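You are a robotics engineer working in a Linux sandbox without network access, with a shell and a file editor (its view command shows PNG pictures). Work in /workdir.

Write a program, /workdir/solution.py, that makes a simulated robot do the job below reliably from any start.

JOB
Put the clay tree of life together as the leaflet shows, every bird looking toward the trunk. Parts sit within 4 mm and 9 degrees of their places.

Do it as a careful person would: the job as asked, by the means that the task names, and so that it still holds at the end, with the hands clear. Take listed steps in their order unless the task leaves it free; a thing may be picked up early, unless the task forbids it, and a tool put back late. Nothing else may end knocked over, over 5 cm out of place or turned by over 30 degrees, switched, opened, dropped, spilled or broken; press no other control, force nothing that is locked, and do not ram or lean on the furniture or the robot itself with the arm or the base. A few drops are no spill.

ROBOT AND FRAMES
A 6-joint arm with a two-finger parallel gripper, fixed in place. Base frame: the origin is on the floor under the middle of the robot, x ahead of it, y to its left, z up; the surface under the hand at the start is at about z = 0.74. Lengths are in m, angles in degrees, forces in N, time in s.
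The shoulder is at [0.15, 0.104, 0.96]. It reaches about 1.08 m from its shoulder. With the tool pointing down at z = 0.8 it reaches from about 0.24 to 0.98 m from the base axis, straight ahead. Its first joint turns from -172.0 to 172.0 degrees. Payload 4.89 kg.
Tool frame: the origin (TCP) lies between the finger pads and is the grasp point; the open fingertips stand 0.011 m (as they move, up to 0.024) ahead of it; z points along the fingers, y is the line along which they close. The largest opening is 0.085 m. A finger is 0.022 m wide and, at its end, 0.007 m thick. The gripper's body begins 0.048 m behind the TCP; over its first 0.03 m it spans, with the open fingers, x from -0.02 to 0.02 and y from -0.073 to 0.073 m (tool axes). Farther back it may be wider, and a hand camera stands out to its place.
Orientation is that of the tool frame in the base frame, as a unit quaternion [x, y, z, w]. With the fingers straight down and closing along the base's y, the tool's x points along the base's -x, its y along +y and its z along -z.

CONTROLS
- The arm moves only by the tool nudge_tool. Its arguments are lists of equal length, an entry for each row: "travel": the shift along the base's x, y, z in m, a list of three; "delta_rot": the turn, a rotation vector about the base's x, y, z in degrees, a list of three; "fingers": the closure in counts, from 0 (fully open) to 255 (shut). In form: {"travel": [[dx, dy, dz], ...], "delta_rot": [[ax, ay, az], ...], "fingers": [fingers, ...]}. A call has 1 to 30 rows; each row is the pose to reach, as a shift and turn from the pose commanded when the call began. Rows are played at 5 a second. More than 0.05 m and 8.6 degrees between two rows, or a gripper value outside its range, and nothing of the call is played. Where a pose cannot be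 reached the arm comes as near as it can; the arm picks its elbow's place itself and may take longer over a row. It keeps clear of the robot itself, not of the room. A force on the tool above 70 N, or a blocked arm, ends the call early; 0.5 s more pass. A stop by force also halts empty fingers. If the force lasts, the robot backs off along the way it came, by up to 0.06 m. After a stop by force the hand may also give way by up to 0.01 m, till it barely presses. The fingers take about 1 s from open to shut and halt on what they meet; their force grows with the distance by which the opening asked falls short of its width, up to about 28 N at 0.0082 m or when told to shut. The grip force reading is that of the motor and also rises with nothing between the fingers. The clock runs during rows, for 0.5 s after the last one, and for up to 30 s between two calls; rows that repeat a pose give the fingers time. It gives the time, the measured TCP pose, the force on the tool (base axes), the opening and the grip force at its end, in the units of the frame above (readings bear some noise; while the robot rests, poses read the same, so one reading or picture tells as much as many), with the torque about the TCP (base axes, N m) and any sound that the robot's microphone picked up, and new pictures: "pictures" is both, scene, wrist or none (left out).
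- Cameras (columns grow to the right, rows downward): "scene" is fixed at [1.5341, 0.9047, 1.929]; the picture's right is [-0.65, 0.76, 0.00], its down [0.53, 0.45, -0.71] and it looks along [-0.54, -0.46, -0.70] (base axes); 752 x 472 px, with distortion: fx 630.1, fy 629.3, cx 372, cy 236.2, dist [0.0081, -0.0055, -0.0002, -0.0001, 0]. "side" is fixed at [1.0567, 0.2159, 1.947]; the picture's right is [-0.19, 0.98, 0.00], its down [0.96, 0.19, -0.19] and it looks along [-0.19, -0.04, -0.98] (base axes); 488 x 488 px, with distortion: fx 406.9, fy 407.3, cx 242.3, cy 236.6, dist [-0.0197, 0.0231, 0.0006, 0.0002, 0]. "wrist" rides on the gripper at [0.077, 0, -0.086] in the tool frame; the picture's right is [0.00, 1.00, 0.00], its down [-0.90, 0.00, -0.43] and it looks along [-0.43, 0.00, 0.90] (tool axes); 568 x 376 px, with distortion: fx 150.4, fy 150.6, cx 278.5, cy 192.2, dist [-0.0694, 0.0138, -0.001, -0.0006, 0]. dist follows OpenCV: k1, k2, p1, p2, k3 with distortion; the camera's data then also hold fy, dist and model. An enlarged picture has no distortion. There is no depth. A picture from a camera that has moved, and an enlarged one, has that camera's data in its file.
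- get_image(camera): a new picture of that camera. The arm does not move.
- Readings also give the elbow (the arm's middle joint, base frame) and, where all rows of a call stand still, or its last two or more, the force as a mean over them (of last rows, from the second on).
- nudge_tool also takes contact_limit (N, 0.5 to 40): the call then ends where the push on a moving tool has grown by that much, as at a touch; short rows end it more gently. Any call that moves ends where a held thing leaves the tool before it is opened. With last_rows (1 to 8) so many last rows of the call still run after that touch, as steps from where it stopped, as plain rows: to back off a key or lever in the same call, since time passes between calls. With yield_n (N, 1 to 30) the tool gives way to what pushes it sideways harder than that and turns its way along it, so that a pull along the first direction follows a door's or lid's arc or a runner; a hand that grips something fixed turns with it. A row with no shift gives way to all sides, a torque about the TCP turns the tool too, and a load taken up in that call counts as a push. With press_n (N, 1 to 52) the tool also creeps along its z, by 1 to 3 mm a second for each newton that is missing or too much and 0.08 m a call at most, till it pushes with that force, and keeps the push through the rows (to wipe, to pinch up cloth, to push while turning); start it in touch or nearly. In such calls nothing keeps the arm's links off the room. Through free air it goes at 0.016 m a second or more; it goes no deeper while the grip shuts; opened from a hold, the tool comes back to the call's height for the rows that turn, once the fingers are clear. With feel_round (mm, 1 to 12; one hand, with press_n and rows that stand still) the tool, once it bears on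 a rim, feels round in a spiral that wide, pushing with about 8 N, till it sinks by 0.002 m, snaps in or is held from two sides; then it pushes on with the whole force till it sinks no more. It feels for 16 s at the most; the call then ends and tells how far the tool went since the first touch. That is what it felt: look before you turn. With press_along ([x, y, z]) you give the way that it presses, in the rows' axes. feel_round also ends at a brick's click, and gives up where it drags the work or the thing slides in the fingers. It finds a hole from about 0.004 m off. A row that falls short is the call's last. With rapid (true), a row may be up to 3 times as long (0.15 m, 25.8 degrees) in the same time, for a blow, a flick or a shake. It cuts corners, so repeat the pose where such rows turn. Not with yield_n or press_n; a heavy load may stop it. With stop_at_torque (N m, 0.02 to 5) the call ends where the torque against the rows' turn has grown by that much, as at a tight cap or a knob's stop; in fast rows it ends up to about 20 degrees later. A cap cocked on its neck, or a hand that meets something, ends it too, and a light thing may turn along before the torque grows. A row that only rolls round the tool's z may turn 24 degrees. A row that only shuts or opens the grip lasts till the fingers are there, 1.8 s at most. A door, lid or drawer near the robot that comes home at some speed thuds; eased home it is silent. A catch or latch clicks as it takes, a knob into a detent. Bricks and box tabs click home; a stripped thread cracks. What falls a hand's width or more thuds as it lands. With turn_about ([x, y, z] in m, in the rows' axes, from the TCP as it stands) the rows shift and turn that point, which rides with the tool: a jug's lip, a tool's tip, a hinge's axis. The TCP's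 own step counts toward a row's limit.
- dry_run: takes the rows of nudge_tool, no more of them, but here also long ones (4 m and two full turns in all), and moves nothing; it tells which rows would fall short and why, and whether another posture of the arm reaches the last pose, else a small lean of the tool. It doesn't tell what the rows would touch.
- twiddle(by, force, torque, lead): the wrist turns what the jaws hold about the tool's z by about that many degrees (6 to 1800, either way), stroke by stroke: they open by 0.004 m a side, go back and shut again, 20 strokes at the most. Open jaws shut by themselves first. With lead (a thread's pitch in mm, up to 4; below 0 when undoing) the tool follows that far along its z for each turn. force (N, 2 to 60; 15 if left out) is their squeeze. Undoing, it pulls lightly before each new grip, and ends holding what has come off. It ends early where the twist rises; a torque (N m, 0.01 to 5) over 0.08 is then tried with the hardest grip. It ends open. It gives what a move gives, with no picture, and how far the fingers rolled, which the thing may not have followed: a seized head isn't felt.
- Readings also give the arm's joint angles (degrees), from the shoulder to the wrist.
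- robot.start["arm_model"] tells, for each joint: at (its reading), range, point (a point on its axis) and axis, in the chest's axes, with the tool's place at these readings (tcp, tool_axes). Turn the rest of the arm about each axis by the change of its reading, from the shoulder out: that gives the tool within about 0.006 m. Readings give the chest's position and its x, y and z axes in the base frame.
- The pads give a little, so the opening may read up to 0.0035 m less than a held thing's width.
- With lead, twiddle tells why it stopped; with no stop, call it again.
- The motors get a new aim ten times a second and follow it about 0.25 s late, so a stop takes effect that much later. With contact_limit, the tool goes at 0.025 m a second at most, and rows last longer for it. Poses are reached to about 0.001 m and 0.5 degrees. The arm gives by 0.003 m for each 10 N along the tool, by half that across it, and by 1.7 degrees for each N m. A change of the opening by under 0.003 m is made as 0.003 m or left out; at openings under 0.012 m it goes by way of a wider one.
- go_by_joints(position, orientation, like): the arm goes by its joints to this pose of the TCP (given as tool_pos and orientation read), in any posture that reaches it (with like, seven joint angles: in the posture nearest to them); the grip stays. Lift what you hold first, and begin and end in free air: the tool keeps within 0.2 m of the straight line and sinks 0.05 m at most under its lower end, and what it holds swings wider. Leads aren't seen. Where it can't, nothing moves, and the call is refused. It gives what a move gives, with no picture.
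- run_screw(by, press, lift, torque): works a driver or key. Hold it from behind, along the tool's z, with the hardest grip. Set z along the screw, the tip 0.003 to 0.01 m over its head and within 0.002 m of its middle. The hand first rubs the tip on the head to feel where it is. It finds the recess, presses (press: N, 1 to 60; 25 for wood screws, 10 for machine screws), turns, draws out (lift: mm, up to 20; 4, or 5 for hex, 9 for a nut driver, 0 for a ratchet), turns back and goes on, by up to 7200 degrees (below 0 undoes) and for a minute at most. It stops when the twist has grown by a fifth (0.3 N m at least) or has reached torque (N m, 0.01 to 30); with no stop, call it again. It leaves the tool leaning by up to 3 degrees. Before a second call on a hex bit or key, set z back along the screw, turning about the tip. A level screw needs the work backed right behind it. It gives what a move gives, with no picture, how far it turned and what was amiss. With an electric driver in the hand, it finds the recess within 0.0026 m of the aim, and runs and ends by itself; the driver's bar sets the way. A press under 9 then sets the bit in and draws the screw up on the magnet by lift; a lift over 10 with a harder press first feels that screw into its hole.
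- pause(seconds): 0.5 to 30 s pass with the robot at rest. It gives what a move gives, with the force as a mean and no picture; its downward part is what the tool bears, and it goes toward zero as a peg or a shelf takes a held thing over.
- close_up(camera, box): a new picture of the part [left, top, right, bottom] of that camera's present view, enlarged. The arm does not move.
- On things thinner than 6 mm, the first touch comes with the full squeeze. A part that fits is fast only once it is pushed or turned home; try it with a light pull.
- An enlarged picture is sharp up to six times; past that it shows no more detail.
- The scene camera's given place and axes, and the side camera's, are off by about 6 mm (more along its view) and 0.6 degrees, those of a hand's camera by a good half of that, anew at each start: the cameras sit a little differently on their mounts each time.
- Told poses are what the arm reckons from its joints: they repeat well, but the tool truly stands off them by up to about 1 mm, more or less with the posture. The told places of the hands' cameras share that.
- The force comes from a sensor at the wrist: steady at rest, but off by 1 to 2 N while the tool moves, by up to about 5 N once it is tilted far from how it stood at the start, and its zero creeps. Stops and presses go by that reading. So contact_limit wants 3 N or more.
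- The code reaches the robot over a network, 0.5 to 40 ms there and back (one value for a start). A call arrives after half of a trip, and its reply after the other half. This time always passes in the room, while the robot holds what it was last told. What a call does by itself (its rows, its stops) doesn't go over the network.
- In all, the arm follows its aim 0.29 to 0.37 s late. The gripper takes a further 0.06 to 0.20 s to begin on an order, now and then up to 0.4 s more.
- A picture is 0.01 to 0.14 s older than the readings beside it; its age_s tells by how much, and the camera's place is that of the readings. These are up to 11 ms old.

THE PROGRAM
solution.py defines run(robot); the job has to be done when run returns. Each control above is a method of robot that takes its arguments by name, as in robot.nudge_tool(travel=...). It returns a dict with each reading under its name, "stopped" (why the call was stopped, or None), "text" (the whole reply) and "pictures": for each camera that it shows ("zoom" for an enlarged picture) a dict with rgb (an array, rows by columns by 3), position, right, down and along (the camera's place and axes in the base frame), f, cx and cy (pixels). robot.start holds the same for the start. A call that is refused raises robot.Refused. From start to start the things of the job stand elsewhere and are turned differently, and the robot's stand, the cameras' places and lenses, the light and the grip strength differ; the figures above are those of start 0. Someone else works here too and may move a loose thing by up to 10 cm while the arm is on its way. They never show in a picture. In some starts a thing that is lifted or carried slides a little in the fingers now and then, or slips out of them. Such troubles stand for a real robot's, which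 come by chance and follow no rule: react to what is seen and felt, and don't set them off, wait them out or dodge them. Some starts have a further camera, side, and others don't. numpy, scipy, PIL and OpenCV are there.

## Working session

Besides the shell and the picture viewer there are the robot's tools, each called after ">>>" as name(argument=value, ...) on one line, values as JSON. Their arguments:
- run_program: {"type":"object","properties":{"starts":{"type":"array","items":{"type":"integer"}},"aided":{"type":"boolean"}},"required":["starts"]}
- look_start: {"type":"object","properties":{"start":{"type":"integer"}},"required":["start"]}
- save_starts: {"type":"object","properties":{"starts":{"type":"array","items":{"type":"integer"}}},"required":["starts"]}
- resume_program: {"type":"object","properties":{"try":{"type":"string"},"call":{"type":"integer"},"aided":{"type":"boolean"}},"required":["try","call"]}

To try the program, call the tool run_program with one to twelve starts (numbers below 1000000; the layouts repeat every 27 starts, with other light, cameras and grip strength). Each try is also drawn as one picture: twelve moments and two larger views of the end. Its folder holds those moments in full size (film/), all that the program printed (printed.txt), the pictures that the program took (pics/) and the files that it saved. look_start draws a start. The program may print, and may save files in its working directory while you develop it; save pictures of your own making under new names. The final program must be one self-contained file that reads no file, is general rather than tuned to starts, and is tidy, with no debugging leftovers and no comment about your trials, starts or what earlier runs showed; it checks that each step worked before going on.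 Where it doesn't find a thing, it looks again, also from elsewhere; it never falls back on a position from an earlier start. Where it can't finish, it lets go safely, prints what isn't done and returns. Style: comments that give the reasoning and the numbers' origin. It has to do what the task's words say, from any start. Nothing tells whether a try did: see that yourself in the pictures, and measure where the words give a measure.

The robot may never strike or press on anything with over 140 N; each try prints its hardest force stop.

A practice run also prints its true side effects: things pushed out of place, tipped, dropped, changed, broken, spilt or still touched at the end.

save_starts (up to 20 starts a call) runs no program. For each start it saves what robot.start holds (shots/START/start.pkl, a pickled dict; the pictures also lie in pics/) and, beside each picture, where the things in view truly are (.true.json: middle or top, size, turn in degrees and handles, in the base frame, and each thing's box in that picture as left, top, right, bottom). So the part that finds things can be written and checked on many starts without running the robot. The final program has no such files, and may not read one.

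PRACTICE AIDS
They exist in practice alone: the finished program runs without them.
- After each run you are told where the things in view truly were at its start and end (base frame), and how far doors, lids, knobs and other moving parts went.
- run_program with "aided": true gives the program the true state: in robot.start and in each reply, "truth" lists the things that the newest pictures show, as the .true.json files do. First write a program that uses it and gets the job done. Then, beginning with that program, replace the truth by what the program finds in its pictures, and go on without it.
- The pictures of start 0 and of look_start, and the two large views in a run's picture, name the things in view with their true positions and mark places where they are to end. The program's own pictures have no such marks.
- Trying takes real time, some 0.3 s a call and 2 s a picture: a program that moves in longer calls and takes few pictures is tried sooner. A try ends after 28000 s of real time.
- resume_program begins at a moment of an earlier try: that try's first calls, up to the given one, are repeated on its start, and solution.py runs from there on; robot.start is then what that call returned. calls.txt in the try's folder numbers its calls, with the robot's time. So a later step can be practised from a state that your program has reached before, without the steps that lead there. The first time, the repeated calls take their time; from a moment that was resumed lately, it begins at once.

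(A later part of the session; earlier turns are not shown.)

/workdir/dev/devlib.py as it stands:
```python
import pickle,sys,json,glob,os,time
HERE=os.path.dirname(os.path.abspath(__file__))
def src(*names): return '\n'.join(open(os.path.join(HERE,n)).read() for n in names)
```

```bash
cd /workdir; ls -la . dev; wc -l dev/p*.py; cat dev/p1_geom.py
```

```text
.:
total 48
drwxr-xr-x  7 agent agent 4096 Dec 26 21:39 .
drwxr-xr-x 22 root  root  4096 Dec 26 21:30 ..
drwxr-xr-x  2 agent agent 4096 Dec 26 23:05 dev
-rw-r--r--  1 agent agent  519 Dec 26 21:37 mont.py
drwxr-xr-x  2 agent agent 4096 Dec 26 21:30 pics
drwxr-xr-x 19 agent agent 4096 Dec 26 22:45 runs
drwxr-xr-x 16 agent agent 4096 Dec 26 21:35 shots
-rw-r--r--  1 agent agent  425 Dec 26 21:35 show_true.py
-rw-r--r--  1 agent agent 8337 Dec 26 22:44 solution.py
drwxr-xr-x  3 agent agent 4096 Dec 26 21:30 start0

dev:
total 256
drwxr-xr-x 2 agent agent  4096 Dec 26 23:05 .
drwxr-xr-x 7 agent agent  4096 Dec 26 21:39 ..
-rw-r--r-- 1 agent agent  2610 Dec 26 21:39 base0.py
-rw-r--r-- 1 agent agent  1918 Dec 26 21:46 base1.py
-rw-r--r-- 1 agent agent  4962 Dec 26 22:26 boards.pkl
-rw-r--r-- 1 agent agent   784 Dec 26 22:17 colours0.py
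-rw-r--r-- 1 agent agent   693 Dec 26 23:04 core.py
-rw-r--r-- 1 agent agent   168 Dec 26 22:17 devlib.py
-rw-r--r-- 1 agent agent   997 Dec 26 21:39 ex1.py
-rw-r--r-- 1 agent agent  1576 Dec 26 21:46 ex2.py
-rw-r--r-- 1 agent agent  2588 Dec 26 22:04 ex3.py
-rw-r--r-- 1 agent agent  1903 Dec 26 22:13 ex4.py
-rw-r--r-- 1 agent agent  3809 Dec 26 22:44 ex5.py
-rw-r--r-- 1 agent agent   639 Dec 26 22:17 foot1.pkl
-rw-r--r-- 1 agent agent   478 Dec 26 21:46 ik_test.py
-rw-r--r-- 1 agent agent   614 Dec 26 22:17 m1.py
-rw-r--r-- 1 agent agent  2236 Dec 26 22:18 m2.py
-rw-r--r-- 1 agent agent  4942 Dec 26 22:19 m3.py
-rw-r--r-- 1 agent agent   803 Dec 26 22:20 m4.py
-rw-r--r-- 1 agent agent  3776 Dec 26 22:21 m5.py
-rw-r--r-- 1 agent agent   904 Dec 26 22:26 m6.py
-rw-r--r-- 1 agent agent  1488 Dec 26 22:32 m7.py
-rw-r--r-- 1 agent agent  7386 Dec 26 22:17 measure.py
-rw-r--r-- 1 agent agent  8492 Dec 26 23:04 p1_geom.py
-rw-r--r-- 1 agent agent  8656 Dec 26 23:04 p2_shapes.py
-rw-r--r-- 1 agent agent  1154 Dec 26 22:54 p2a_colours.py
-rw-r--r-- 1 agent agent 13483 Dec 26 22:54 p3_vision.py
-rw-r--r-- 1 agent agent  4870 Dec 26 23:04 p4_body.py
-rw-r--r-- 1 agent agent 16455 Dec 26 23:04 p5_scene.py
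-rw-r--r-- 1 agent agent 15307 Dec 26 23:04 p6_plan.py
-rw-r--r-- 1 agent agent 16669 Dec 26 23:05 sa.pkl
-rw-r--r-- 1 agent agent 16669 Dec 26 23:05 sb.pkl
-rw-r--r-- 1 agent agent  2165 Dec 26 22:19 shapes1.pkl
-rw-r--r-- 1 agent agent  2762 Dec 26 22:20 shapes2.pkl
-rw-r--r-- 1 agent agent   958 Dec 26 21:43 sheet.py
-rw-r--r-- 1 agent agent  1390 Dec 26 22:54 t_detect.py
-rw-r--r-- 1 agent agent   698 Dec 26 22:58 t_false.py
-rw-r--r-- 1 agent agent  1090 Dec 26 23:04 t_scenes.py
  207 dev/p1_geom.py
  166 dev/p2_shapes.py
   21 dev/p2a_colours.py
  274 dev/p3_vision.py
   91 dev/p4_body.py
  314 dev/p5_scene.py
  277 dev/p6_plan.py
 1350 total
import functools
import itertools

import cv2
import numpy as np
from scipy.spatial import cKDTree
from scipy.spatial.transform import Rotation

MM = 0.001
X, Y, Z = np.eye(3)


# ---------------------------------------------------------------------------
# Poses: 4x4 matrices, in metres and degrees
# ---------------------------------------------------------------------------

def unit(v):
    return v / np.maximum(np.linalg.norm(v, axis=-1, keepdims=True), 1e-12)


def pose(place=(0, 0, 0), axes=np.eye(3)):
    out = np.eye(4)
    out[:3, :3], out[:3, 3] = axes, place
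    return out


def rotation(vector):
    """The matrix of a rotation vector given in degrees."""
    return cv2.Rodrigues(np.radians(np.asarray(vector, float)))[0]


def turn(axis, degrees):
    return pose(axes=rotation(np.asarray(axis) * degrees))


def rotation_vector(matrix):
    return Rotation.from_matrix(matrix[:3, :3]).as_rotvec(degrees=True)


def inverse(t):
    return pose(-t[:3, :3].T @ t[:3, 3], t[:3, :3].T)


def apply(t, points):
    return np.asarray(points) @ t[:3, :3].T + t[:3, 3]


def shifted(t, by):
    return pose(t[:3, 3] + by, t[:3, :3])


def between(a, b, share):
    """The pose that share of the way from a to b."""
    turned = rotation(rotation_vector(b[:3, :3] @ a[:3, :3].T) * share)
    return pose(a[:3, 3] + (b[:3, 3] - a[:3, 3]) * share, turned @ a[:3, :3])


def angle(a, b):
    return np.degrees(np.arccos(np.clip(np.dot(unit(a), unit(b)), -1, 1)))


def apart(a, b):
    """Distance and angle between two poses."""
    cosine = (np.sum(a[:3, :3] * b[:3, :3]) - 1) / 2
    return np.linalg.norm(a[:3, 3] - b[:3, 3]), np.degrees(np.arccos(np.clip(cosine, -1, 1)))


def heading(v):
    return np.degrees(np.arctan2(v[1], v[0]))


def wrap(degrees):
    return (degrees + 180) % 360 - 180


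def swing(a, b):
    """The smallest rotation (vector, degrees) that takes direction a to b."""
    return unit(np.cross(a, b)) * angle(a, b)


# ---------------------------------------------------------------------------
# Shapes: unions of simple convex solids, which rays can be cast at
# ---------------------------------------------------------------------------
# A solid is (form, colour, middle, half axes as columns, taper), given in mm.
# In its own unit coordinates u, a ball is |u| <= 1; a rod (round) and a block
# (square) span |u_z| <= 1 and have the half widths 1 + taper * u_z.

BALL, ROD, BLOCK = range(3)
CORNERS = np.array(list(itertools.product((-1, 1), repeat=3)))


def ball(colour, middle, radii, pitch=0, yaw=0):
    axes = rotation(Z * yaw) @ rotation(Y * pitch) * radii
    return [(BALL, colour, np.array(middle, float), axes, (0, 0))]


def rod(colour, start, end, r0, r1):
    start, end = np.array(start, float), np.array(end, float)
    along = unit(end - start)
    across = unit(np.cross(along, X if abs(along[1]) > 0.9 else Y))
    r = (r0 + r1) / 2
    axes = np.c_[across * r, np.cross(along, across) * r, (end - start) / 2]
    return [(ROD, colour, (start + end) / 2, axes, ((r1 - r) / r,) * 2)]


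def lathe(colour, profile, x=0):
    """Upright rods through the (radius, height) points of a profile."""
    return [solid for (r0, z0), (r1, z1) in zip(profile, profile[1:]) if z1 > z0
            for solid in rod(colour, (x, 0, z0), (x, 0, z1), r0, r1)]


def drum(colour, r, height, bevel):
    return lathe(colour, [(r - bevel, 0), (r, bevel), (r, height - bevel), (r - bevel, height)])


def band(colour, r, z0, z1):
    return lathe(colour, [(r, z0), (r, z1)])


def block(colour, low, high, narrowing=0):
    low, high = np.array(low, float), np.array(high, float)
    half = (high - low) / 2 - np.array([1, 1, 0]) * narrowing / 2
    return [(BLOCK, colour, (low + high) / 2, np.diag(half), tuple(-narrowing / 2 / half[:2]))]


def tenon(colour, x, z, length, width, height, bevel=1):
    a, b, shoulder = length / 2, width / 2, z + height - 2 * bevel
    return (block(colour, (x - a, -b, z - 1), (x + a, b, shoulder))
            + block(colour, (x - a, -b, shoulder), (x + a, b, z + height), bevel))


def skin(form, middle, axes, taper, spacing):
    """Points on a solid's surface, about `spacing` apart."""
    steps = [np.linspace(-1, 1, 2 * int(h / spacing) + 3) for h in np.linalg.norm(axes, axis=0)]
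    u = np.stack(np.meshgrid(*steps), -1).reshape(-1, 3)
    u = u[abs(u).max(1) > 0.999]
    if form == BALL:
        u = unit(u)
    elif form == ROD:
        u[:, :2] = unit(u[:, :2]) * abs(u[:, :2]).max(1, keepdims=True)
    u[:, :2] *= 1 + taper * u[:, 2:]
    return u @ axes.T + middle


class Shape:
    def __init__(self, solids):
        form, colour, middle, axes, taper = zip(*solids)
        self.form = np.array(form)
        self.colour = np.array([COLOUR_NAMES.index(c) for c in colour] + [-1])
        self.middle, self.axes = np.array(middle) * MM, np.array(axes) * MM
        self.taper = np.array(taper, float)
        self.to_unit = np.linalg.inv(self.axes)
        half = np.linalg.norm(self.axes, axis=1)
        wide = half[:, :2] * (1 + abs(self.taper))
        self.reach = np.choose(self.form, [half.max(1), np.hypot(wide[:, 0], half[:, 2]),
                                           np.hypot(np.hypot(*wide.T), half[:, 2])])
        spacing = min(max(2 * MM, half.max() / 25), 8 * MM)
        self.skins = [skin(*solid, spacing) for solid in zip(self.form, self.middle, self.axes, self.taper)]
        points = np.vstack(self.skins)
        self.points = points[np.unique(np.round(points / spacing), axis=0, return_index=True)[1]]
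        self.low, self.high = points.min(0), points.max(0)
        self.centre = (self.low + self.high) / 2
        self.radius = np.linalg.norm(points - self.centre, axis=1).max()
        self.corners = (CORNERS @ self.axes.transpose(0, 2, 1) + self.middle[:, None]).reshape(-1, 3)

    def gap(self, points):
        """The least distance from points (in the shape's frame) to a shape made of blocks."""
        half = np.linalg.norm(self.axes, axis=1)
        directions = (self.axes / half[:, None]).transpose(1, 0, 2).reshape(3, -1)
        along = points @ directions - np.einsum('qi,qij->qj', self.middle, self.axes / half[:, None]).ravel()
        outside = np.maximum(abs(along) - half.ravel(), 0) ** 2
        return np.sqrt((outside[:, 0::3] + outside[:, 1::3] + outside[:, 2::3]).min(initial=1))

    def cast(self, place, origin, rays):
        """Depth (inf for a miss) and colour (-1) at which unit rays meet the shape at `place`."""
        rays = rays @ place[:3, :3]
        offset = apply(inverse(place), origin) - self.middle
        # Only pairs of a ray and a solid whose bounding ball it meets are worked out.
        ray, solid = np.nonzero((offset ** 2).sum(1) - (rays @ offset.T) ** 2 < self.reach ** 2)
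        ox, oy, oz = np.einsum('qij,qj->qi', self.to_unit, offset)[solid].T
        dx, dy, dz = np.einsum('nij,nj->ni', self.to_unit[solid], rays[ray]).T + 1e-9
        form, (kx, ky) = self.form[solid], self.taper[solid].T
        near = np.minimum((-1 - oz) / dz, (1 - oz) / dz)
        far = np.maximum((-1 - oz) / dz, (1 - oz) / dz)
        square = np.where(form == BALL, 1, -kx ** 2)
        a = dx ** 2 + dy ** 2 + square * dz ** 2
        b = ox * dx + oy * dy + (square * oz - kx) * dz
        c = ox ** 2 + oy ** 2 + (square * oz - 2 * kx) * oz - 1
        disc = b * b - a * c
        root = np.sqrt(np.maximum(disc, 0))
        enter, leave = (-b - root) / a, (-b + root) / a
        # A ray steeper than a cone's side stays inside it on the wide end.
        enter = np.where((a < 0) & (kx * dz < 0), -np.inf, enter)
        leave = np.where((a < 0) & (kx * dz > 0), np.inf, np.where(disc < 0, -np.inf, leave))
        flat = form == BLOCK
        enter[flat], leave[flat] = -np.inf, np.inf
        for o, d, k in ((ox, dx, kx), (-ox, -dx, kx), (oy, dy, ky), (-oy, -dy, ky)):
            rate = (d - k * dz)[flat]
            t = (1 + k * oz - o)[flat] / rate
            enter[flat] = np.maximum(enter[flat], np.where(rate < 0, t, -np.inf))
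            leave[flat] = np.minimum(leave[flat], np.where(rate > 0, t, np.inf))
        near, far = np.maximum(near, enter), np.minimum(far, leave)
        hits = np.nonzero((near < far) & (near > 0))[0]
        hits = hits[np.argsort(-near[hits])]  # the nearest hit of a ray is written last
        depth, first = np.full(len(rays), np.inf), np.full(len(rays), -1)
        depth[ray[hits]], first[ray[hits]] = near[hits], solid[hits]
        return depth, self.colour[first]
```

```bash
cd /workdir; cat dev/p2a_colours.py | cut -c1-220; cat dev/p2_shapes.py
```

```text
# ---------------------------------------------------------------------------
# The paints: hue and its half width (degrees), saturation from and to, value
# from and to. They are taken relative to the grey board, which cancels the
# camera's exposure and colour cast.
# ---------------------------------------------------------------------------

COLOURS = {
    'blue': (229, 10, 0.35, 1, 0.15, 2), 'pink': (329, 12, 0.35, 1, 0.25, 2),
    'orange': (23, 5, 0.58, 1, 0.35, 2), 'yellow': (44, 8, 0.55, 1, 0.3, 2),
    'teal': (188, 10, 0.3, 1, 0.15, 2), 'red': (359, 7, 0.42, 1, 0.25, 2),
    'purple': (268, 11, 0.28, 1, 0.2, 2), 'stem': (107, 15, 0.28, 1, 0.12, 2),
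    'bough': (133, 15, 0.24, 1, 0.12, 2), 'leaf': (93, 12, 0.3, 1, 0.2, 2),
    'clay': (21, 5, 0.33, 0.68, 0.35, 2), 'wax': (42, 14, 0.12, 0.35, 0.45, 2),
    'white': (0, 180, 0, 0.12, 0.8, 2), 'steel': (0, 180, 0, 0.16, 0.45, 1.05),
    'hole': (188, 25, 0.25, 1, 0, 0.45), 'wood': (29, 5, 0.38, 0.6, 0.4, 1.6),
    'board': (0, 180, 0, 0.04, 0.5, 1.1), 'black': (0, 180, 0, 0.3, 0, 0.6),
}
COLOUR_NAMES = list(COLOURS)
COLOUR_TABLE = np.array(list(COLOURS.values()), np.float32)


# ---------------------------------------------------------------------------
# The kit. Sizes (mm) were measured on enlarged pictures from several sides.
# A part's origin is the middle of its underside; x is the long way of its
# socket and tenon, which for a bird is the way it looks.
# ---------------------------------------------------------------------------

def circle(radius, count):
    """(x, y, degrees) of evenly spaced places."""
    return [(radius * np.cos(np.radians(a)), radius * np.sin(np.radians(a)), a)
            for a in np.arange(count) * 360 / count]


def foot_solids():
    solids = lathe('clay', [(70, 0), (70, 22), (17.4, 42)]) + tenon('clay', 0, 42, 18, 12, 17)
    for x, y, a in circle(49.2, 12):
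        solids += ball('stem', (x, y, 30), (11.7, 5.7, 2.5), yaw=a)
    return solids


def trunk_solids(colour, height):
    solids = drum(colour, 17, height, 0.9) + tenon('clay', 0, height, 18, 12, 17)
    solids += band('white', 17.15, 5, 8) + band('white', 17.15, height - 8, height - 5)
    for x, y, a in circle(16.5, 8):
        solids += ball('yellow', (x, y, height / 2), (1.2, 2.7, 2.7), yaw=a)
    return solids


def bough_solids(stations):
    solids = drum('bough', 18, 30, 0.9) + band('yellow', 18.15, 12, 18) + tenon('clay', 0, 30, 18, 12, 17)
    arm = [(16, 15), (34, 10.1), (stations[-1] - 17.5, 10.1), (stations[-1], 14)]
    for side in (-1, 1):
        for (x0, z0), (x1, z1) in zip(arm, arm[1:]):
            solids += rod('bough', (side * x0, 0, z0), (side * x1, 0, z1), 6.4, 6.4)
        for number, x in enumerate(stations):
            solids += lathe('white', [(6, 12), (11.7, 20.5), (12, 24)], side * x)
            solids += (tenon('steel', side * x, 24, 8, 4, 12) if number < 2
                       else lathe('steel', [(3, 24), (3, 34), (2, 36)], side * x))
            for y in (-6, 6):
                solids += ball('leaf', (side * (x - 20), y, 11), (9.2, 1.8, 4), pitch=-side * 25)
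    return solids


def bird_solids(colour, wing):
    return (drum('stem', 9, 15, 1) + ball(colour, (0, 0, 23), (13.8, 8.45, 8.95))
            + ball(colour, (10.5, 0, 34), (5.95,) * 3) + rod('orange', (15, 0, 34), (21.6, 0, 34), 2.2, 0.2)
            + ball(colour, (-14, 0, 28.8), (10.1, 4.45, 2.3), pitch=44)
            + ball(wing, (-2, -7.4, 24), (8.45, 1.75, 4.5), pitch=20)
            + ball(wing, (-2, 7.4, 24), (8.45, 1.75, 4.5), pitch=20))


def flower_solids(colour):
    solids = drum('stem', 9, 15, 1) + ball('yellow', (0, 0, 29), (7, 5.5, 7))
    for x, z, _ in circle(10.7, 8):
        solids += ball(colour, (x, 0, 29 + z), (5.6, 4.15, 5.6))
    return solids


def cup_solids():
    # The holes for the candle and for the pin are drawn as dark spots.
    return (drum('teal', 14, 30, 0.7) + band('white', 14.15, 20, 24)
            + band('hole', 7.4, 29, 30.03) + band('hole', 3.4, -0.03, 1))


def sun_solids():
    solids = drum('yellow', 16, 21.7, 1) + rod('yellow', (0, -4, 44), (0, 4, 44), 23, 23)
    for side in (-1, 1):
        solids += rod('yellow', (0, 4 * side, 44), (0, 7.1 * side, 44), 23, 19.7)
    for x, z, a in circle(1, 12):
        if not 210 < a < 330:
            solids += rod('orange', (23 * x, 0, 44 + 23 * z), (32 * x, 0, 44 + 32 * z), 4, 1)
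    return solids


def candle_solids():
    return lathe('wax', [(7, 0), (7, 60), (2.8, 66.2)])


class Kind:
    """A sort of part: how many the kit has, after what spin (degrees; 0 if it is round) it
    looks the same again, the colours and size (mm) of the spots that give it away, and
    the holds that it offers."""

    def __init__(self, name, solids, count, symmetry, keys, spot, holds):
        self.name, self.shape, self.count, self.symmetry = name, Shape(solids), count, symmetry
        self.keys, self.spot, self.holds = [COLOUR_NAMES.index(key) for key in keys], spot * MM, holds


# A hold: the height (mm) at which the pads meet the part, how far their tips reach past
# that, the part's width there, the directions of closing (degrees off the part's y, either
# way), a cost, and how the part behaves. It stays put in a FIRM hold, which may be used on
# the tree, and in a PINCH between two points; it turns toward the pads in a SWIVEL.
FIRM, PINCH, SWIVEL = range(3)
ANY = range(0, 91, 15)
STEM_HOLDS = [(11, 5, 18, [0], 0, FIRM), (11, 5, 18, [15], 0.3, SWIVEL),
              (11, 5, 18, [30], 0.8, SWIVEL), (11, 5, 18, [42], 1.4, SWIVEL)]
BIRD_HOLDS = STEM_HOLDS + [(34, 12, 43, [90], 0.8, PINCH)]
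FLOWER_HOLDS = STEM_HOLDS + [(29, 7, 32, [90], 0.6, PINCH), (29, 7, 11, [0], 1, PINCH)]
SUN_HOLDS = [(44, 12, 14.2, [0], 0, FIRM), (13, 6, 32, [0, 15], 0.3, FIRM), (11, 5, 32, [90], 0.5, PINCH),
             (44, 12, 14.2, [15, 30], 1, SWIVEL), (44, 12, 14.2, [42], 1.6, SWIVEL), (44, 8, 64, [90], 1.5, PINCH)]
BOUGH_HOLDS = [(39, 5, 12, [0], 0, FIRM), (39, 5, 18, [90], 0.4, FIRM), (20, 8, 36, [0, 15, 30, 45], 0.5, FIRM)]


def trunk_holds(height):
    return [(height - 14, 10, 34, ANY, 0, FIRM), (height + 9, 5, 12, [0], 0.3, FIRM),
            (height + 9, 5, 18, [90], 0.5, FIRM)]


# Large things come first, so that they claim their pixels before the small ones are sought.
KINDS = {kind.name: kind for kind in (
    Kind('foot', foot_solids(), 1, 30, ['clay'], 35, []),
    Kind('long bough', bough_solids((48, 92, 135)), 1, 180, ['bough'], 12, BOUGH_HOLDS),
    Kind('short bough', bough_solids((46, 90)), 1, 180, ['bough'], 12, BOUGH_HOLDS),
    Kind('short trunk', trunk_solids('red', 45), 1, 180, ['red'], 12, trunk_holds(45)),
    Kind('tall trunk', trunk_solids('purple', 62), 1, 180, ['purple'], 12, trunk_holds(62)),
    Kind('sun', sun_solids(), 1, 180, ['yellow'], 12, SUN_HOLDS),
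    Kind('cup', cup_solids(), 2, 0, ['teal'], 9, [(18, 8, 28, ANY, 0, FIRM)]),
    Kind('blue bird', bird_solids('blue', 'yellow'), 2, 360, ['blue'], 6, BIRD_HOLDS),
    Kind('pink flower', flower_solids('pink'), 2, 180, ['pink'], 6, FLOWER_HOLDS),
    Kind('candle', candle_solids(), 2, 0, ['wax'], 6, [(50, 8, 14, ANY, 0, FIRM), (36, 8, 14, ANY, 0.5, FIRM)]),
    Kind('orange flower', flower_solids('orange'), 2, 180, ['orange', 'stem'], 5, FLOWER_HOLDS),
    Kind('white bird', bird_solids('white', 'teal'), 2, 360, ['teal', 'stem', 'white'], 4, BIRD_HOLDS),
)}

# The board's origin is the middle of its top, with y toward the leaflet. It carries two
# wooden pegs for the boughs and two wooden holders for the candles.
BOARD_HALF, BOARD_THICKNESS = np.array([420, 165]) * MM, 12 * MM
BOARD = Shape(block('board', (-420, -165, -0.3), (420, 165, 0)))
BOARD_RIM = Shape([solid for side in (-1, 1) for solid in
                   block('board', (-428, 165 * side - 8, -1), (428, 165 * side + 8, 0))
                   + block('board', (420 * side - 8, -173, -1), (420 * side + 8, 173, 0))])
FITTINGS = [(Shape(tenon('wood', 0, 0, 18, 12, 17)), pose((x, 0.123, 0))) for x in (-0.255, 0.225)]
FITTINGS += [(Shape(drum('wood', 13, 12, 0.8)), pose((x, -0.085, 0))) for x in (-0.045, 0.045)]
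# The leaflet's origin is the middle of its lower edge; it leans back at 60 degrees.
LEAFLET = Shape([(BLOCK, 'white', rotation(X * 60) @ (0, 151, 0), rotation(X * 60) * (210.5, 151, 0.5), (0, 0))])


class Slot:
    """A place on the tree: `x` and `z` (mm) on the part below, over a joint `depth` deep."""

    def __init__(self, kind, parent, x, z, depth):
        self.kind, self.parent, self.depth, self.thing = KINDS[kind], parent, depth * MM, None
        # A part on the +x side is turned round, so that every bird looks toward the trunk.
        self.offset = pose((x * MM, 0, z * MM)) @ turn(Z, 180 * (x > 0))

    def seat(self):
        """The pose that its part is to have: on the real part below, if that is there yet."""
        below = self.parent.thing.place if self.parent.thing else self.parent.seat()
        return below @ self.offset


def leaflet_steps(root):
    """The slots in the order of the leaflet's steps 2 to 10; step 1 is the foot."""
    def pair(kind, parent, x):
        return [Slot(kind, parent, side * x, 24, 12) for side in (-1, 1)]

    short_trunk = Slot('short trunk', root, 0, 42, 17)
    long_bough = Slot('long bough', short_trunk, 0, 45, 17)
    cups = pair('cup', long_bough, 135)
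    tall_trunk = Slot('tall trunk', long_bough, 0, 30, 17)
    short_bough = Slot('short bough', tall_trunk, 0, 62, 17)
    return ([short_trunk, long_bough] + pair('pink flower', long_bough, 48) + pair('blue bird', long_bough, 92)
            + cups + [tall_trunk, short_bough] + pair('orange flower', short_bough, 46)
            + pair('white bird', short_bough, 90) + [Slot('sun', short_bough, 0, 30, 17)]
            + [Slot('candle', cup, 0, 16, 14) for cup in cups])
```

```bash
cd /workdir; cat dev/p3_vision.py
```

```text
# ---------------------------------------------------------------------------
# Pictures
# ---------------------------------------------------------------------------

def likeness(hsv, colour):
    """How well pixels (hue, saturation, value) match a named colour, 0 to 1."""
    hue, spread, s_low, s_high, v_low, v_high = np.moveaxis(COLOUR_TABLE[colour], -1, 0)
    h, s, v = np.moveaxis(hsv, -1, 0)
    miss = ((np.maximum(abs(wrap(h - hue)) - spread, 0) / 4) ** 2
            + (np.maximum(np.maximum(s_low - s, s - s_high), 0) / 0.05) ** 2
            + (np.maximum(np.maximum(v_low - v, v - v_high), 0) / 0.1) ** 2)
    return np.exp(-miss / 2)


class View:
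    """A picture without distortion, with the camera's pose (x right, y down, z along)."""

    def __init__(self, picture, hand=None, opening=0.0):
        self.rgb = picture['rgb']
        self.f, self.centre = picture['f'], np.array([picture['cx'], picture['cy']])
        if 'dist' in picture:
            lens = lambda fy: np.array([[self.f, 0, picture['cx']], [0, fy, picture['cy']], [0, 0, 1]])
            self.rgb = cv2.undistort(self.rgb, lens(picture['fy']), np.array(picture['dist']), None, lens(self.f))
        axes = Rotation.from_matrix(np.c_[picture['right'], picture['down'], picture['along']]).as_matrix()
        self.told = pose(picture['position'], axes)
        self.camera = self.told
        self.size = np.array(self.rgb.shape[1::-1])
        self.grey = np.full(3, 160, np.float32)  # the board's colour in this picture
        self.hand, self.opening = hand, opening

    @property
    def eye(self):
        return self.camera[:3, 3]

    def project(self, points):
        local = apply(inverse(self.camera), points)
        return self.f * local[..., :2] / np.maximum(local[..., 2:], 1e-3) + self.centre

    def rays(self, pixels):
        flat = (np.reshape(pixels, (-1, 2)) - self.centre) / self.f
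        return unit(np.c_[flat, np.ones(len(flat))]) @ self.camera[:3, :3].T

    def inside(self, pixels, border=0):
        return np.all((pixels >= border) & (pixels <= self.size - 1 - border), -1)

    def pixel_size(self, point):
        return apply(inverse(self.camera), point)[..., 2] / self.f

    def sample(self, pixels):
        """Colours at a 2D array of pixels, as multiples of the board's grey."""
        colours = cv2.remap(self.rgb, pixels.astype(np.float32), None, cv2.INTER_LINEAR,
                            borderMode=cv2.BORDER_REPLICATE)
        return colours / self.grey

    def on_plane(self, pixels, height):
        """The points at a height that are seen at these pixels."""
        rays = self.rays(pixels)
        return self.eye + rays * ((height - self.eye[2]) / np.minimum(rays[:, 2:], -0.05))

    def silhouette(self, shape, place, border=0):
        """The pixels that a shape covers, grown by a border (pixels)."""
        mask = np.zeros(self.rgb.shape[:2], np.uint8)
        for points in shape.skins:
            points = apply(place, points)
            points = points[(points - self.eye) @ self.camera[:3, 2] > 10 * MM]
            if len(points) > 2:
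                cv2.fillConvexPoly(mask, cv2.convexHull(np.int32(np.round(self.project(points)))), 1)
        return cv2.dilate(mask, np.ones((2 * int(border) + 1,) * 2, np.uint8)) > 0

    def covered(self, rays, depth, others):
        """Which rays meet one of the other (shape, pose) pairs before `depth`."""
        hidden = np.zeros(len(rays), bool)
        for shape, place in others:
            offset = apply(place, shape.centre) - self.eye
            near = offset @ offset - (rays @ offset) ** 2 < shape.radius ** 2
            if near.any():
                hidden[near] |= shape.cast(place, self.eye, rays[near])[0] < depth[near]
        return hidden


def to_hsv(colours):
    return cv2.cvtColor(colours.astype(np.float32), cv2.COLOR_RGB2HSV)


def pixel_grid(low, high, step):
    return np.stack(np.meshgrid(np.arange(low[0], high[0], step), np.arange(low[1], high[1], step)), -1)


# ---------------------------------------------------------------------------
# Fitting a shape's pose to the edges in pictures
# ---------------------------------------------------------------------------

RING = np.array([(np.cos(a), np.sin(a)) for a in np.arange(12) * np.pi / 6 + 0.2])


def outline(view, shape, place, others, cells=90):
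    """Where a view should show borders between colours: pixels, normals, the colours
    on the near and on the far side, and the points on the shape."""
    def cast(pixels):
        return shape.cast(place, view.eye, view.rays(pixels))

    box = view.project(apply(place, shape.points[::5]))
    low, high = np.maximum(box.min(0) - 8, 2), np.minimum(box.max(0) + 8, view.size - 2)
    if np.any(high - low < 8):
        return None
    step = max(np.sqrt(np.prod(high - low)) / cells, 1.0)
    grid = pixel_grid(low, high, step)
    colour = cast(grid)[1].reshape(grid.shape[:2])
    across, down = colour[:, :-1] != colour[:, 1:], colour[:-1] != colour[1:]
    a, b = np.r_[grid[:, :-1][across], grid[:-1][down]], np.r_[grid[:, 1:][across], grid[1:][down]]
    first = np.r_[colour[:, :-1][across], colour[:-1][down]]
    if len(a) < 8:
        return None
    some = np.unique(np.linspace(0, len(a) - 1, 600).astype(int))
    a, b, first = a[some], b[some], first[some]
    for _ in range(4):
        middle = (a + b) / 2
        same = (cast(middle)[1] == first)[:, None]
        a, b = np.where(same, middle, a), np.where(same, b, middle)
    (depth_a, colour_a), (depth_b, colour_b) = cast(a), cast(b)
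    a_near = depth_a < depth_b
    near, far = np.where(a_near, colour_a, colour_b), np.where(a_near, colour_b, colour_a)
    pixels, depth = (a + b) / 2, np.minimum(depth_a, depth_b)
    # A ring of rays gives the border's normal and weeds out corners and slivers.
    around = cast(pixels[:, None] + RING * np.clip(step, 1.5, 2.5))[1].reshape(len(pixels), -1)
    is_near, is_far = around == near[:, None], around == far[:, None]
    normals = (is_far * 1.0 - is_near) @ RING
    keep = (np.linalg.norm(normals, axis=1) > 6.8) & ((is_near | is_far).all(1))
    normals = unit(normals)
    for side in (-3, 3):
        keep &= ~view.covered(view.rays(pixels + side * normals), depth + MM, others)
    if keep.sum() < 8:
        return None
    points = view.eye + view.rays(pixels) * depth[:, None]
    return pixels[keep], normals[keep], near[keep], far[keep], points[keep]


def find_edges(view, pixels, normals, near, far, span):
    """Along each normal, the offset (pixels) and quality of the step from the near
    colour to the far one. A colour of -1 stands for any background."""
    step = max(0.5, span / 16)
    side = max(int(round(2.0 / step)), 1)
    along = np.arange(-span - 2 * side * step, span + 2.01 * side * step, step)
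    line = pixels[:, None] + normals[:, None] * along[:, None]
    tangent = normals[:, None, ::-1] * (1, -1)
    colours = sum(view.sample(line + k * tangent) for k in (-1, 0, 1)) / 3
    hsv = to_hsv(colours)
    like_near = likeness(hsv, near[:, None])
    tinted = COLOUR_TABLE[near, 1] < 180
    like_far = np.where(far[:, None] >= 0, likeness(hsv, far[:, None]), 1 - 0.7 * like_near * tinted[:, None])
    # Changes of tint count double: shadows change only the brightness.
    colours = 2 * colours - colours.mean(2, keepdims=True)
    colours = cv2.GaussianBlur(colours, (0, 1), 0.7 / step)
    slope = np.linalg.norm(np.gradient(colours, step, axis=1), axis=2)
    fits = (0.08 + np.roll(like_near, side, 1)) * (0.08 + np.roll(like_far, -side, 1))
    peak = (slope >= np.roll(slope, 1, 1)) & (slope > np.roll(slope, -1, 1)) & (abs(along) <= span)
    quality = peak * fits * slope / (slope + 0.05) * (slope > 0.015) * view.inside(line, 1)
    best = np.clip(np.argmax(quality / (1 + (along / span) ** 2), 1), 1, len(along) - 2)
    rows = np.arange(len(best))
    before, at, after = (slope[rows, best + k] for k in (-1, 0, 1))
    fine = np.clip((after - before) / np.maximum(2 * (2 * at - before - after), 1e-9), -0.5, 0.5)
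    return along[best] + fine * step, quality[rows, best]


class Edges:
    """Edges found in one view. Each spans a plane with the eye, in which its point of the
    shape has to lie: so the pose follows from distances between points and planes."""

    def __init__(self, view, shape, place, others, span):
        self.view, self.count = view, 0
        found = outline(view, shape, place, others)
        if found is None:
            return
        pixels, normals, near, far, points = found
        self.pixel = np.maximum(view.pixel_size(points), 1e-5)
        span = float(np.clip(span / np.median(self.pixel), 2.5, 40))
        offset, self.quality = find_edges(view, pixels, normals, near, far, span)
        seen = pixels + normals * offset[:, None]
        self.planes = unit(np.cross(view.rays(seen), view.rays(seen + normals[:, ::-1] * (1, -1))))
        self.local = apply(inverse(place), points)
        self.span, self.count = span * self.pixel, len(pixels)

    def misses(self, place):
        points = apply(place, self.local)
        return points, ((points - self.view.eye) * self.planes).sum(1)

    def weights(self, miss, tight):
        """Tukey weights. An edge is good to half a pixel or 0.15 mm, and as errors run
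        along whole borders a view counts as no more than 40 separate edges."""
        noise = np.maximum(0.5 * self.pixel, 0.15 * MM)
        cut = np.maximum(self.span * tight, 3 * noise)
        robust = np.maximum(1 - (miss / cut) ** 2, 0) ** 2
        return robust * np.minimum(self.quality / 0.5, 1) / noise ** 2 * min(1, 40 / self.count)

    def agreeing(self, place):
        close = abs(self.misses(place)[1]) < np.maximum(1.2 * self.pixel, 0.4 * MM)
        return np.sum(close & (self.quality > 0.12))


def moved(place, step):
    """A pose after a shift (m) and a turn about its own origin (radians), in base axes."""
    return pose(place[:3, 3] + step[:3], rotation(np.degrees(step[3:])) @ place[:3, :3])


def difference(a, b):
    return np.r_[a[:3, 3] - b[:3, 3], np.radians(rotation_vector(a[:3, :3] @ b[:3, :3].T))]


def trust(shift, tilt, axes=np.eye(3)):
    """The information matrix of a belief good to `shift` (mm) along, and `tilt` (degrees)
    about, the given axes."""
    frame = np.kron(np.eye(2), axes[:3, :3])
    spread = np.r_[np.ones(3) * shift * MM, np.radians(np.ones(3) * tilt)]
    return frame @ np.diag(spread ** -2) @ frame.T


class Fit:
    def __init__(self, place, info, agreement, count):
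        self.place, self.info, self.agreement, self.count = place, info, agreement, count


def fit(shape, place, views, others=(), spans=(4, 2, 1), prior=None, info=None):
    """Refines a pose, searching ever closer (spans, mm) round the outline. `prior` and
    `info` hold what is known beforehand. `agreement` is the share of edges that match."""
    prior = place if prior is None else prior
    info = trust(20, 15) if info is None else info
    found, total = [], info
    for span in spans:
        found = [Edges(v, shape, place, list(others) + hand_shapes(v), span * MM) for v in views]
        found = [e for e in found if e.count]
        for tight in (1.5, 1.0, 0.6, 0.4, 0.3):
            total, pull = info.copy(), info @ difference(prior, place)
            for edges in found:
                points, miss = edges.misses(place)
                rows = np.c_[edges.planes, np.cross(points - place[:3, 3], edges.planes)]
                weighted = rows.T * edges.weights(miss, tight)
                total += weighted @ rows
                pull -= weighted @ miss
            place = moved(place, np.linalg.solve(total, pull))
    count = sum(e.count for e in found)
    return Fit(place, total, sum(e.agreeing(place) for e in found) / max(count, 1), count)


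def calibrate(shape, place, views, correction):
    """Fits one thing and the error of the hand camera's mount to many views of that thing.
    The mount is told to about 4 mm (more along the view) and 0.4 degrees: that is the prior."""
    for span in (6, 4, 2, 1):
        for view in views:
            view.camera = view.told @ correction
        found = [Edges(v, shape, place, hand_shapes(v), span * MM) for v in views]
        found = [e for e in found if e.count]
        seen = [e.planes @ e.view.camera[:3, :3] for e in found]
        for tight in (1.5, 1.0, 0.6, 0.4, 0.3):
            total = np.zeros((12, 12))
            total[:6, :6], total[6:, 6:] = trust(50, (0.1, 0.1, 20)), trust((4, 4, 10), 0.4)
            error = np.r_[0, 0, 0, np.radians(swing(place[:3, 2], Z)), difference(np.eye(4), correction)]
            pull = total @ error
            for edges, planes in zip(found, seen):
                view = edges.view
                view.camera = view.told @ correction
                edges.planes = planes @ view.camera[:3, :3].T
                points, miss = edges.misses(place)
                rows = np.c_[edges.planes, np.cross(points - place[:3, 3], edges.planes), -planes,
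                             -np.cross(points - view.eye, edges.planes) @ view.camera[:3, :3]]
                weighted = rows.T * edges.weights(miss, tight)
                total += weighted @ rows
                pull -= weighted @ miss
            step = np.linalg.solve(total, pull)
            place, correction = moved(place, step[:6]), correction @ moved(np.eye(4), step[6:])
    for view in views:
        view.camera = view.told @ correction
    return place, correction
```

```bash
cd /workdir; cat dev/p4_body.py; cat dev/core.py; cat dev/t_scenes.py
```

```text
# ---------------------------------------------------------------------------
# The robot's own body
# ---------------------------------------------------------------------------

DOWN = np.diag([-1.0, 1, -1])  # fingers down, the camera on the robot's side
PAD_WIDTH, PAD_LENGTH = 22 * MM, 37.5 * MM
# Widths (mm) that the fingers reach at some closures (counts).
CLOSURES, WIDTHS = (255, 215, 170, 130, 100, 0), (0, 13.1, 28.5, 41.7, 52.0, 85.1)


def knuckle(opening):
    """Where (y, z in mm) a finger hangs on its 57.5 mm link, which swings as the hand shuts."""
    y = opening / MM / 2 + 7.5
    return np.array([y, np.sqrt(57.5 ** 2 - (y - 13.2) ** 2) - 77.5])


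def tip_length(opening):
    """How far the fingertips stand ahead of the TCP."""
    return (knuckle(opening)[1] + 44.5) * MM


def bar(start, end, width, thickness):
    """A link of the hand between two (y, z) points."""
    start, end = np.r_[0, start], np.r_[0, end]
    along = unit(end - start)
    axes = np.c_[X * width, np.cross(along, X) * thickness, end - start + along * thickness * 0.8] / 2
    return [(BLOCK, 'black', (start + end) / 2, axes, (0, 0))]


@functools.lru_cache(None)
def hand_shape(millimetres):
    """The gripper at an opening, in the tool frame. The two pads come first."""
    joint = knuckle(millimetres * MM)
    swung = np.arctan2(37, 44) - np.arctan2(joint[0] - 13.2, joint[1] + 77.5)
    pivot = np.array([30.6, -83.5])
    crank = pivot + 31.8 * np.array([np.cos(swung - 0.13), np.sin(swung - 0.13)])
    heel = joint + (18, -6.5)
    links = [(joint + (-4, 9.6), joint + (-4, 41.7), 22, 7), (joint + (2.5, 2), joint + (2.5, 35), 14, 7.5),
             (joint, heel, 28, 13), (heel, joint + (3, 13), 14, 9), ((13.2, -77.5), joint, 35, 13),
             (crank, heel, 28, 14), (pivot, crank, 27, 14), ((33, -84), (9, -56), 30, 18)]
    solids = [solid for start, end, width, thickness in links for side in ((1, 1), (-1, 1))
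              for solid in bar(np.multiply(start, side), np.multiply(end, side), width, thickness)]
    solids += block('black', (-24, -40, -100), (24, 40, -78)) + block('black', (-38, -38, -150), (38, 38, -99))
    # A box on one side of the body; on the other the camera and its bracket.
    solids += block('black', (-54, -17, -127), (-31, 17, -85))
    solids += [(BLOCK, 'black', np.array([82.0, 0, -102]), rotation(Y * -25.5) * 12.5, (0, 0))]
    solids += [(BLOCK, 'black', np.array([54.0, 0, -116]), rotation(Y * -23) * (20, 8, 6), (0, 0))]
    return Shape(solids)


def hand_shapes(view):
    """What of the robot may hide things in a view."""
    return [] if view.hand is None else [(hand_shape(round(view.opening / MM)), view.hand)]


class Posture:
    """The arm's joint angles and links for a tool pose, with the elbow up. The lengths are
    those of the arm model: 0.425 and 0.392 m for the long links, then 0.134 m sideways,
    0.1 m on, and 0.242 m along the tool."""

    RADII = np.array([0.055, 0.06, 0.042, 0.044, 0.044, 0.042])  # of the links, as seen in pictures

    def __init__(self, tool, shoulder):
        z = tool[:3, 2]
        wrist = tool[:3, 3] - 0.242 * z - shoulder
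        pan = np.arctan2(wrist[1], wrist[0]) - np.arcsin(0.134 / max(np.hypot(*wrist[:2]), 0.135))
        ahead, side = np.array([np.cos(pan), np.sin(pan), 0]), np.array([-np.sin(pan), np.cos(pan), 0])
        pitch = np.arctan2(z @ ahead, -z[2])
        on, across = ahead * np.cos(pitch) + Z * np.sin(pitch), np.arcsin(np.clip(z @ side, -1, 1))
        end = wrist - 0.134 * side - 0.1 * on
        bend = np.arccos(np.clip((end @ end - 0.425 ** 2 - 0.392 ** 2) / (2 * 0.425 * 0.392), -1, 1))
        lift = np.arctan2(end @ ahead, end[2]) - np.arctan2(0.392 * np.sin(bend), 0.425 + 0.392 * np.cos(bend))
        roll = np.arctan2(tool[:3, 1] @ on, -tool[:3, 0] @ on)
        self.angles = np.degrees([pan, lift, bend, pitch, across, roll])
        # This keeps it off the joints' stops, the stretched elbow and the wrist's singular line.
        self.valid = np.all(abs(self.angles - (0, 10, 82, 0, 0, 0)) < (160, 85, 63, 80, 66, 169))
        elbow = 0.425 * (ahead * np.sin(lift) + Z * np.cos(lift))
        self.links = shoulder + np.array([
            (0.138 * side, elbow + 0.138 * side), (elbow + 0.02 * side, elbow + 0.15 * side),
            (elbow + 0.007 * side, end + 0.007 * side), (end - 0.02 * side, end + 0.134 * side),
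            (wrist - 0.125 * on, wrist), (wrist - 0.025 * z, wrist + 0.09 * z)])


def tool_at(angles, shoulder):
    """The tool pose for a Posture's angles."""
    pan, lift, bend, pitch, across, roll = angles
    wrist = turn(Z, pan) @ turn(Y, lift) @ pose((0, 0.134, 0.425)) @ turn(Y, bend) @ pose((0, 0, 0.392))
    wrist = wrist @ turn(Y, -lift - bend - pitch) @ pose((0.1, 0, 0)) @ turn(X, across)
    return shifted(wrist @ pose((0, 0, -0.242), DOWN) @ turn(Z, roll), shoulder)
from devlib import *
exec(src('p1_geom.py','p2a_colours.py','p2_shapes.py','p3_vision.py','p4_body.py','p5_scene.py','p6_plan.py'))
from sheet import sheet
def truth(s):
    seen={}
    for f in sorted(glob.glob(f'/workdir/shots/{s}/pics/*.true.json')):
        for t in json.load(open(f))['things']: seen[(t['name'],tuple(t['centre']))]=t
    return list(seen.values())
def draw(v,items,k=1):
    im=cv2.resize(v.rgb,None,fx=k,fy=k,interpolation=cv2.INTER_CUBIC)
    for sh,pl in items:
        o=outline(v,sh,pl,hand_shapes(v),60)
        if o is None: continue
        for p in o[0]: cv2.circle(im,tuple(int(round(a*4)) for a in (p+0.5)*k-0.5),2,(255,0,255),-1,cv2.LINE_AA,2)
    return im
from core import *
D=pickle.load(open('boards.pkl','rb')); out={}
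for s in map(int,sys.argv[2:]):
    pl,corr,b=D[s]; V=[]; F=[]
    for p in pickle.load(open(f'/workdir/runs/006_start{s}/shots.pkl','rb')):
        if p['name'].startswith('st_') or p['name'].startswith('foot'):
            v=View(p,pose(p['tool_p'],p['tool_R']),0.085); v.camera=v.told@corr; (V if p['name'][0]=='s' else F).append(v)
    S=pickle.load(open(f'/workdir/shots/{s}/start.pkl','rb'))
    t0=time.time(); rb=find_board([View(p) for k,p in S['pictures'].items() if k!='wrist'],0.752); t1=time.time()-t0
    b[2,3]=0.752; sc=Scene(b); g=board_grey(V,b)
    for v in V+F: v.grey=g
    sc.leaflet=find_leaflet(V,b).place
    sc.search(V,sc.missing()); ft=tenon_direction(pl@turn(Z,60),F); sc.things[0].place=ft
    print(s,'board',np.round(apart(rb,b),3),round(t1,1),'foot yaw',round(wrap(heading(ft[:3,0])-heading(pl[:3,0]))),len(sc.things),[(t.kind.name,round(t.tilt)) for t in sc.things if t.doubtful])
    out[s]=(b,sc.leaflet,[(t.kind.name,t.place) for t in sc.things])
pickle.dump(out,open(sys.argv[1],'wb'))
```

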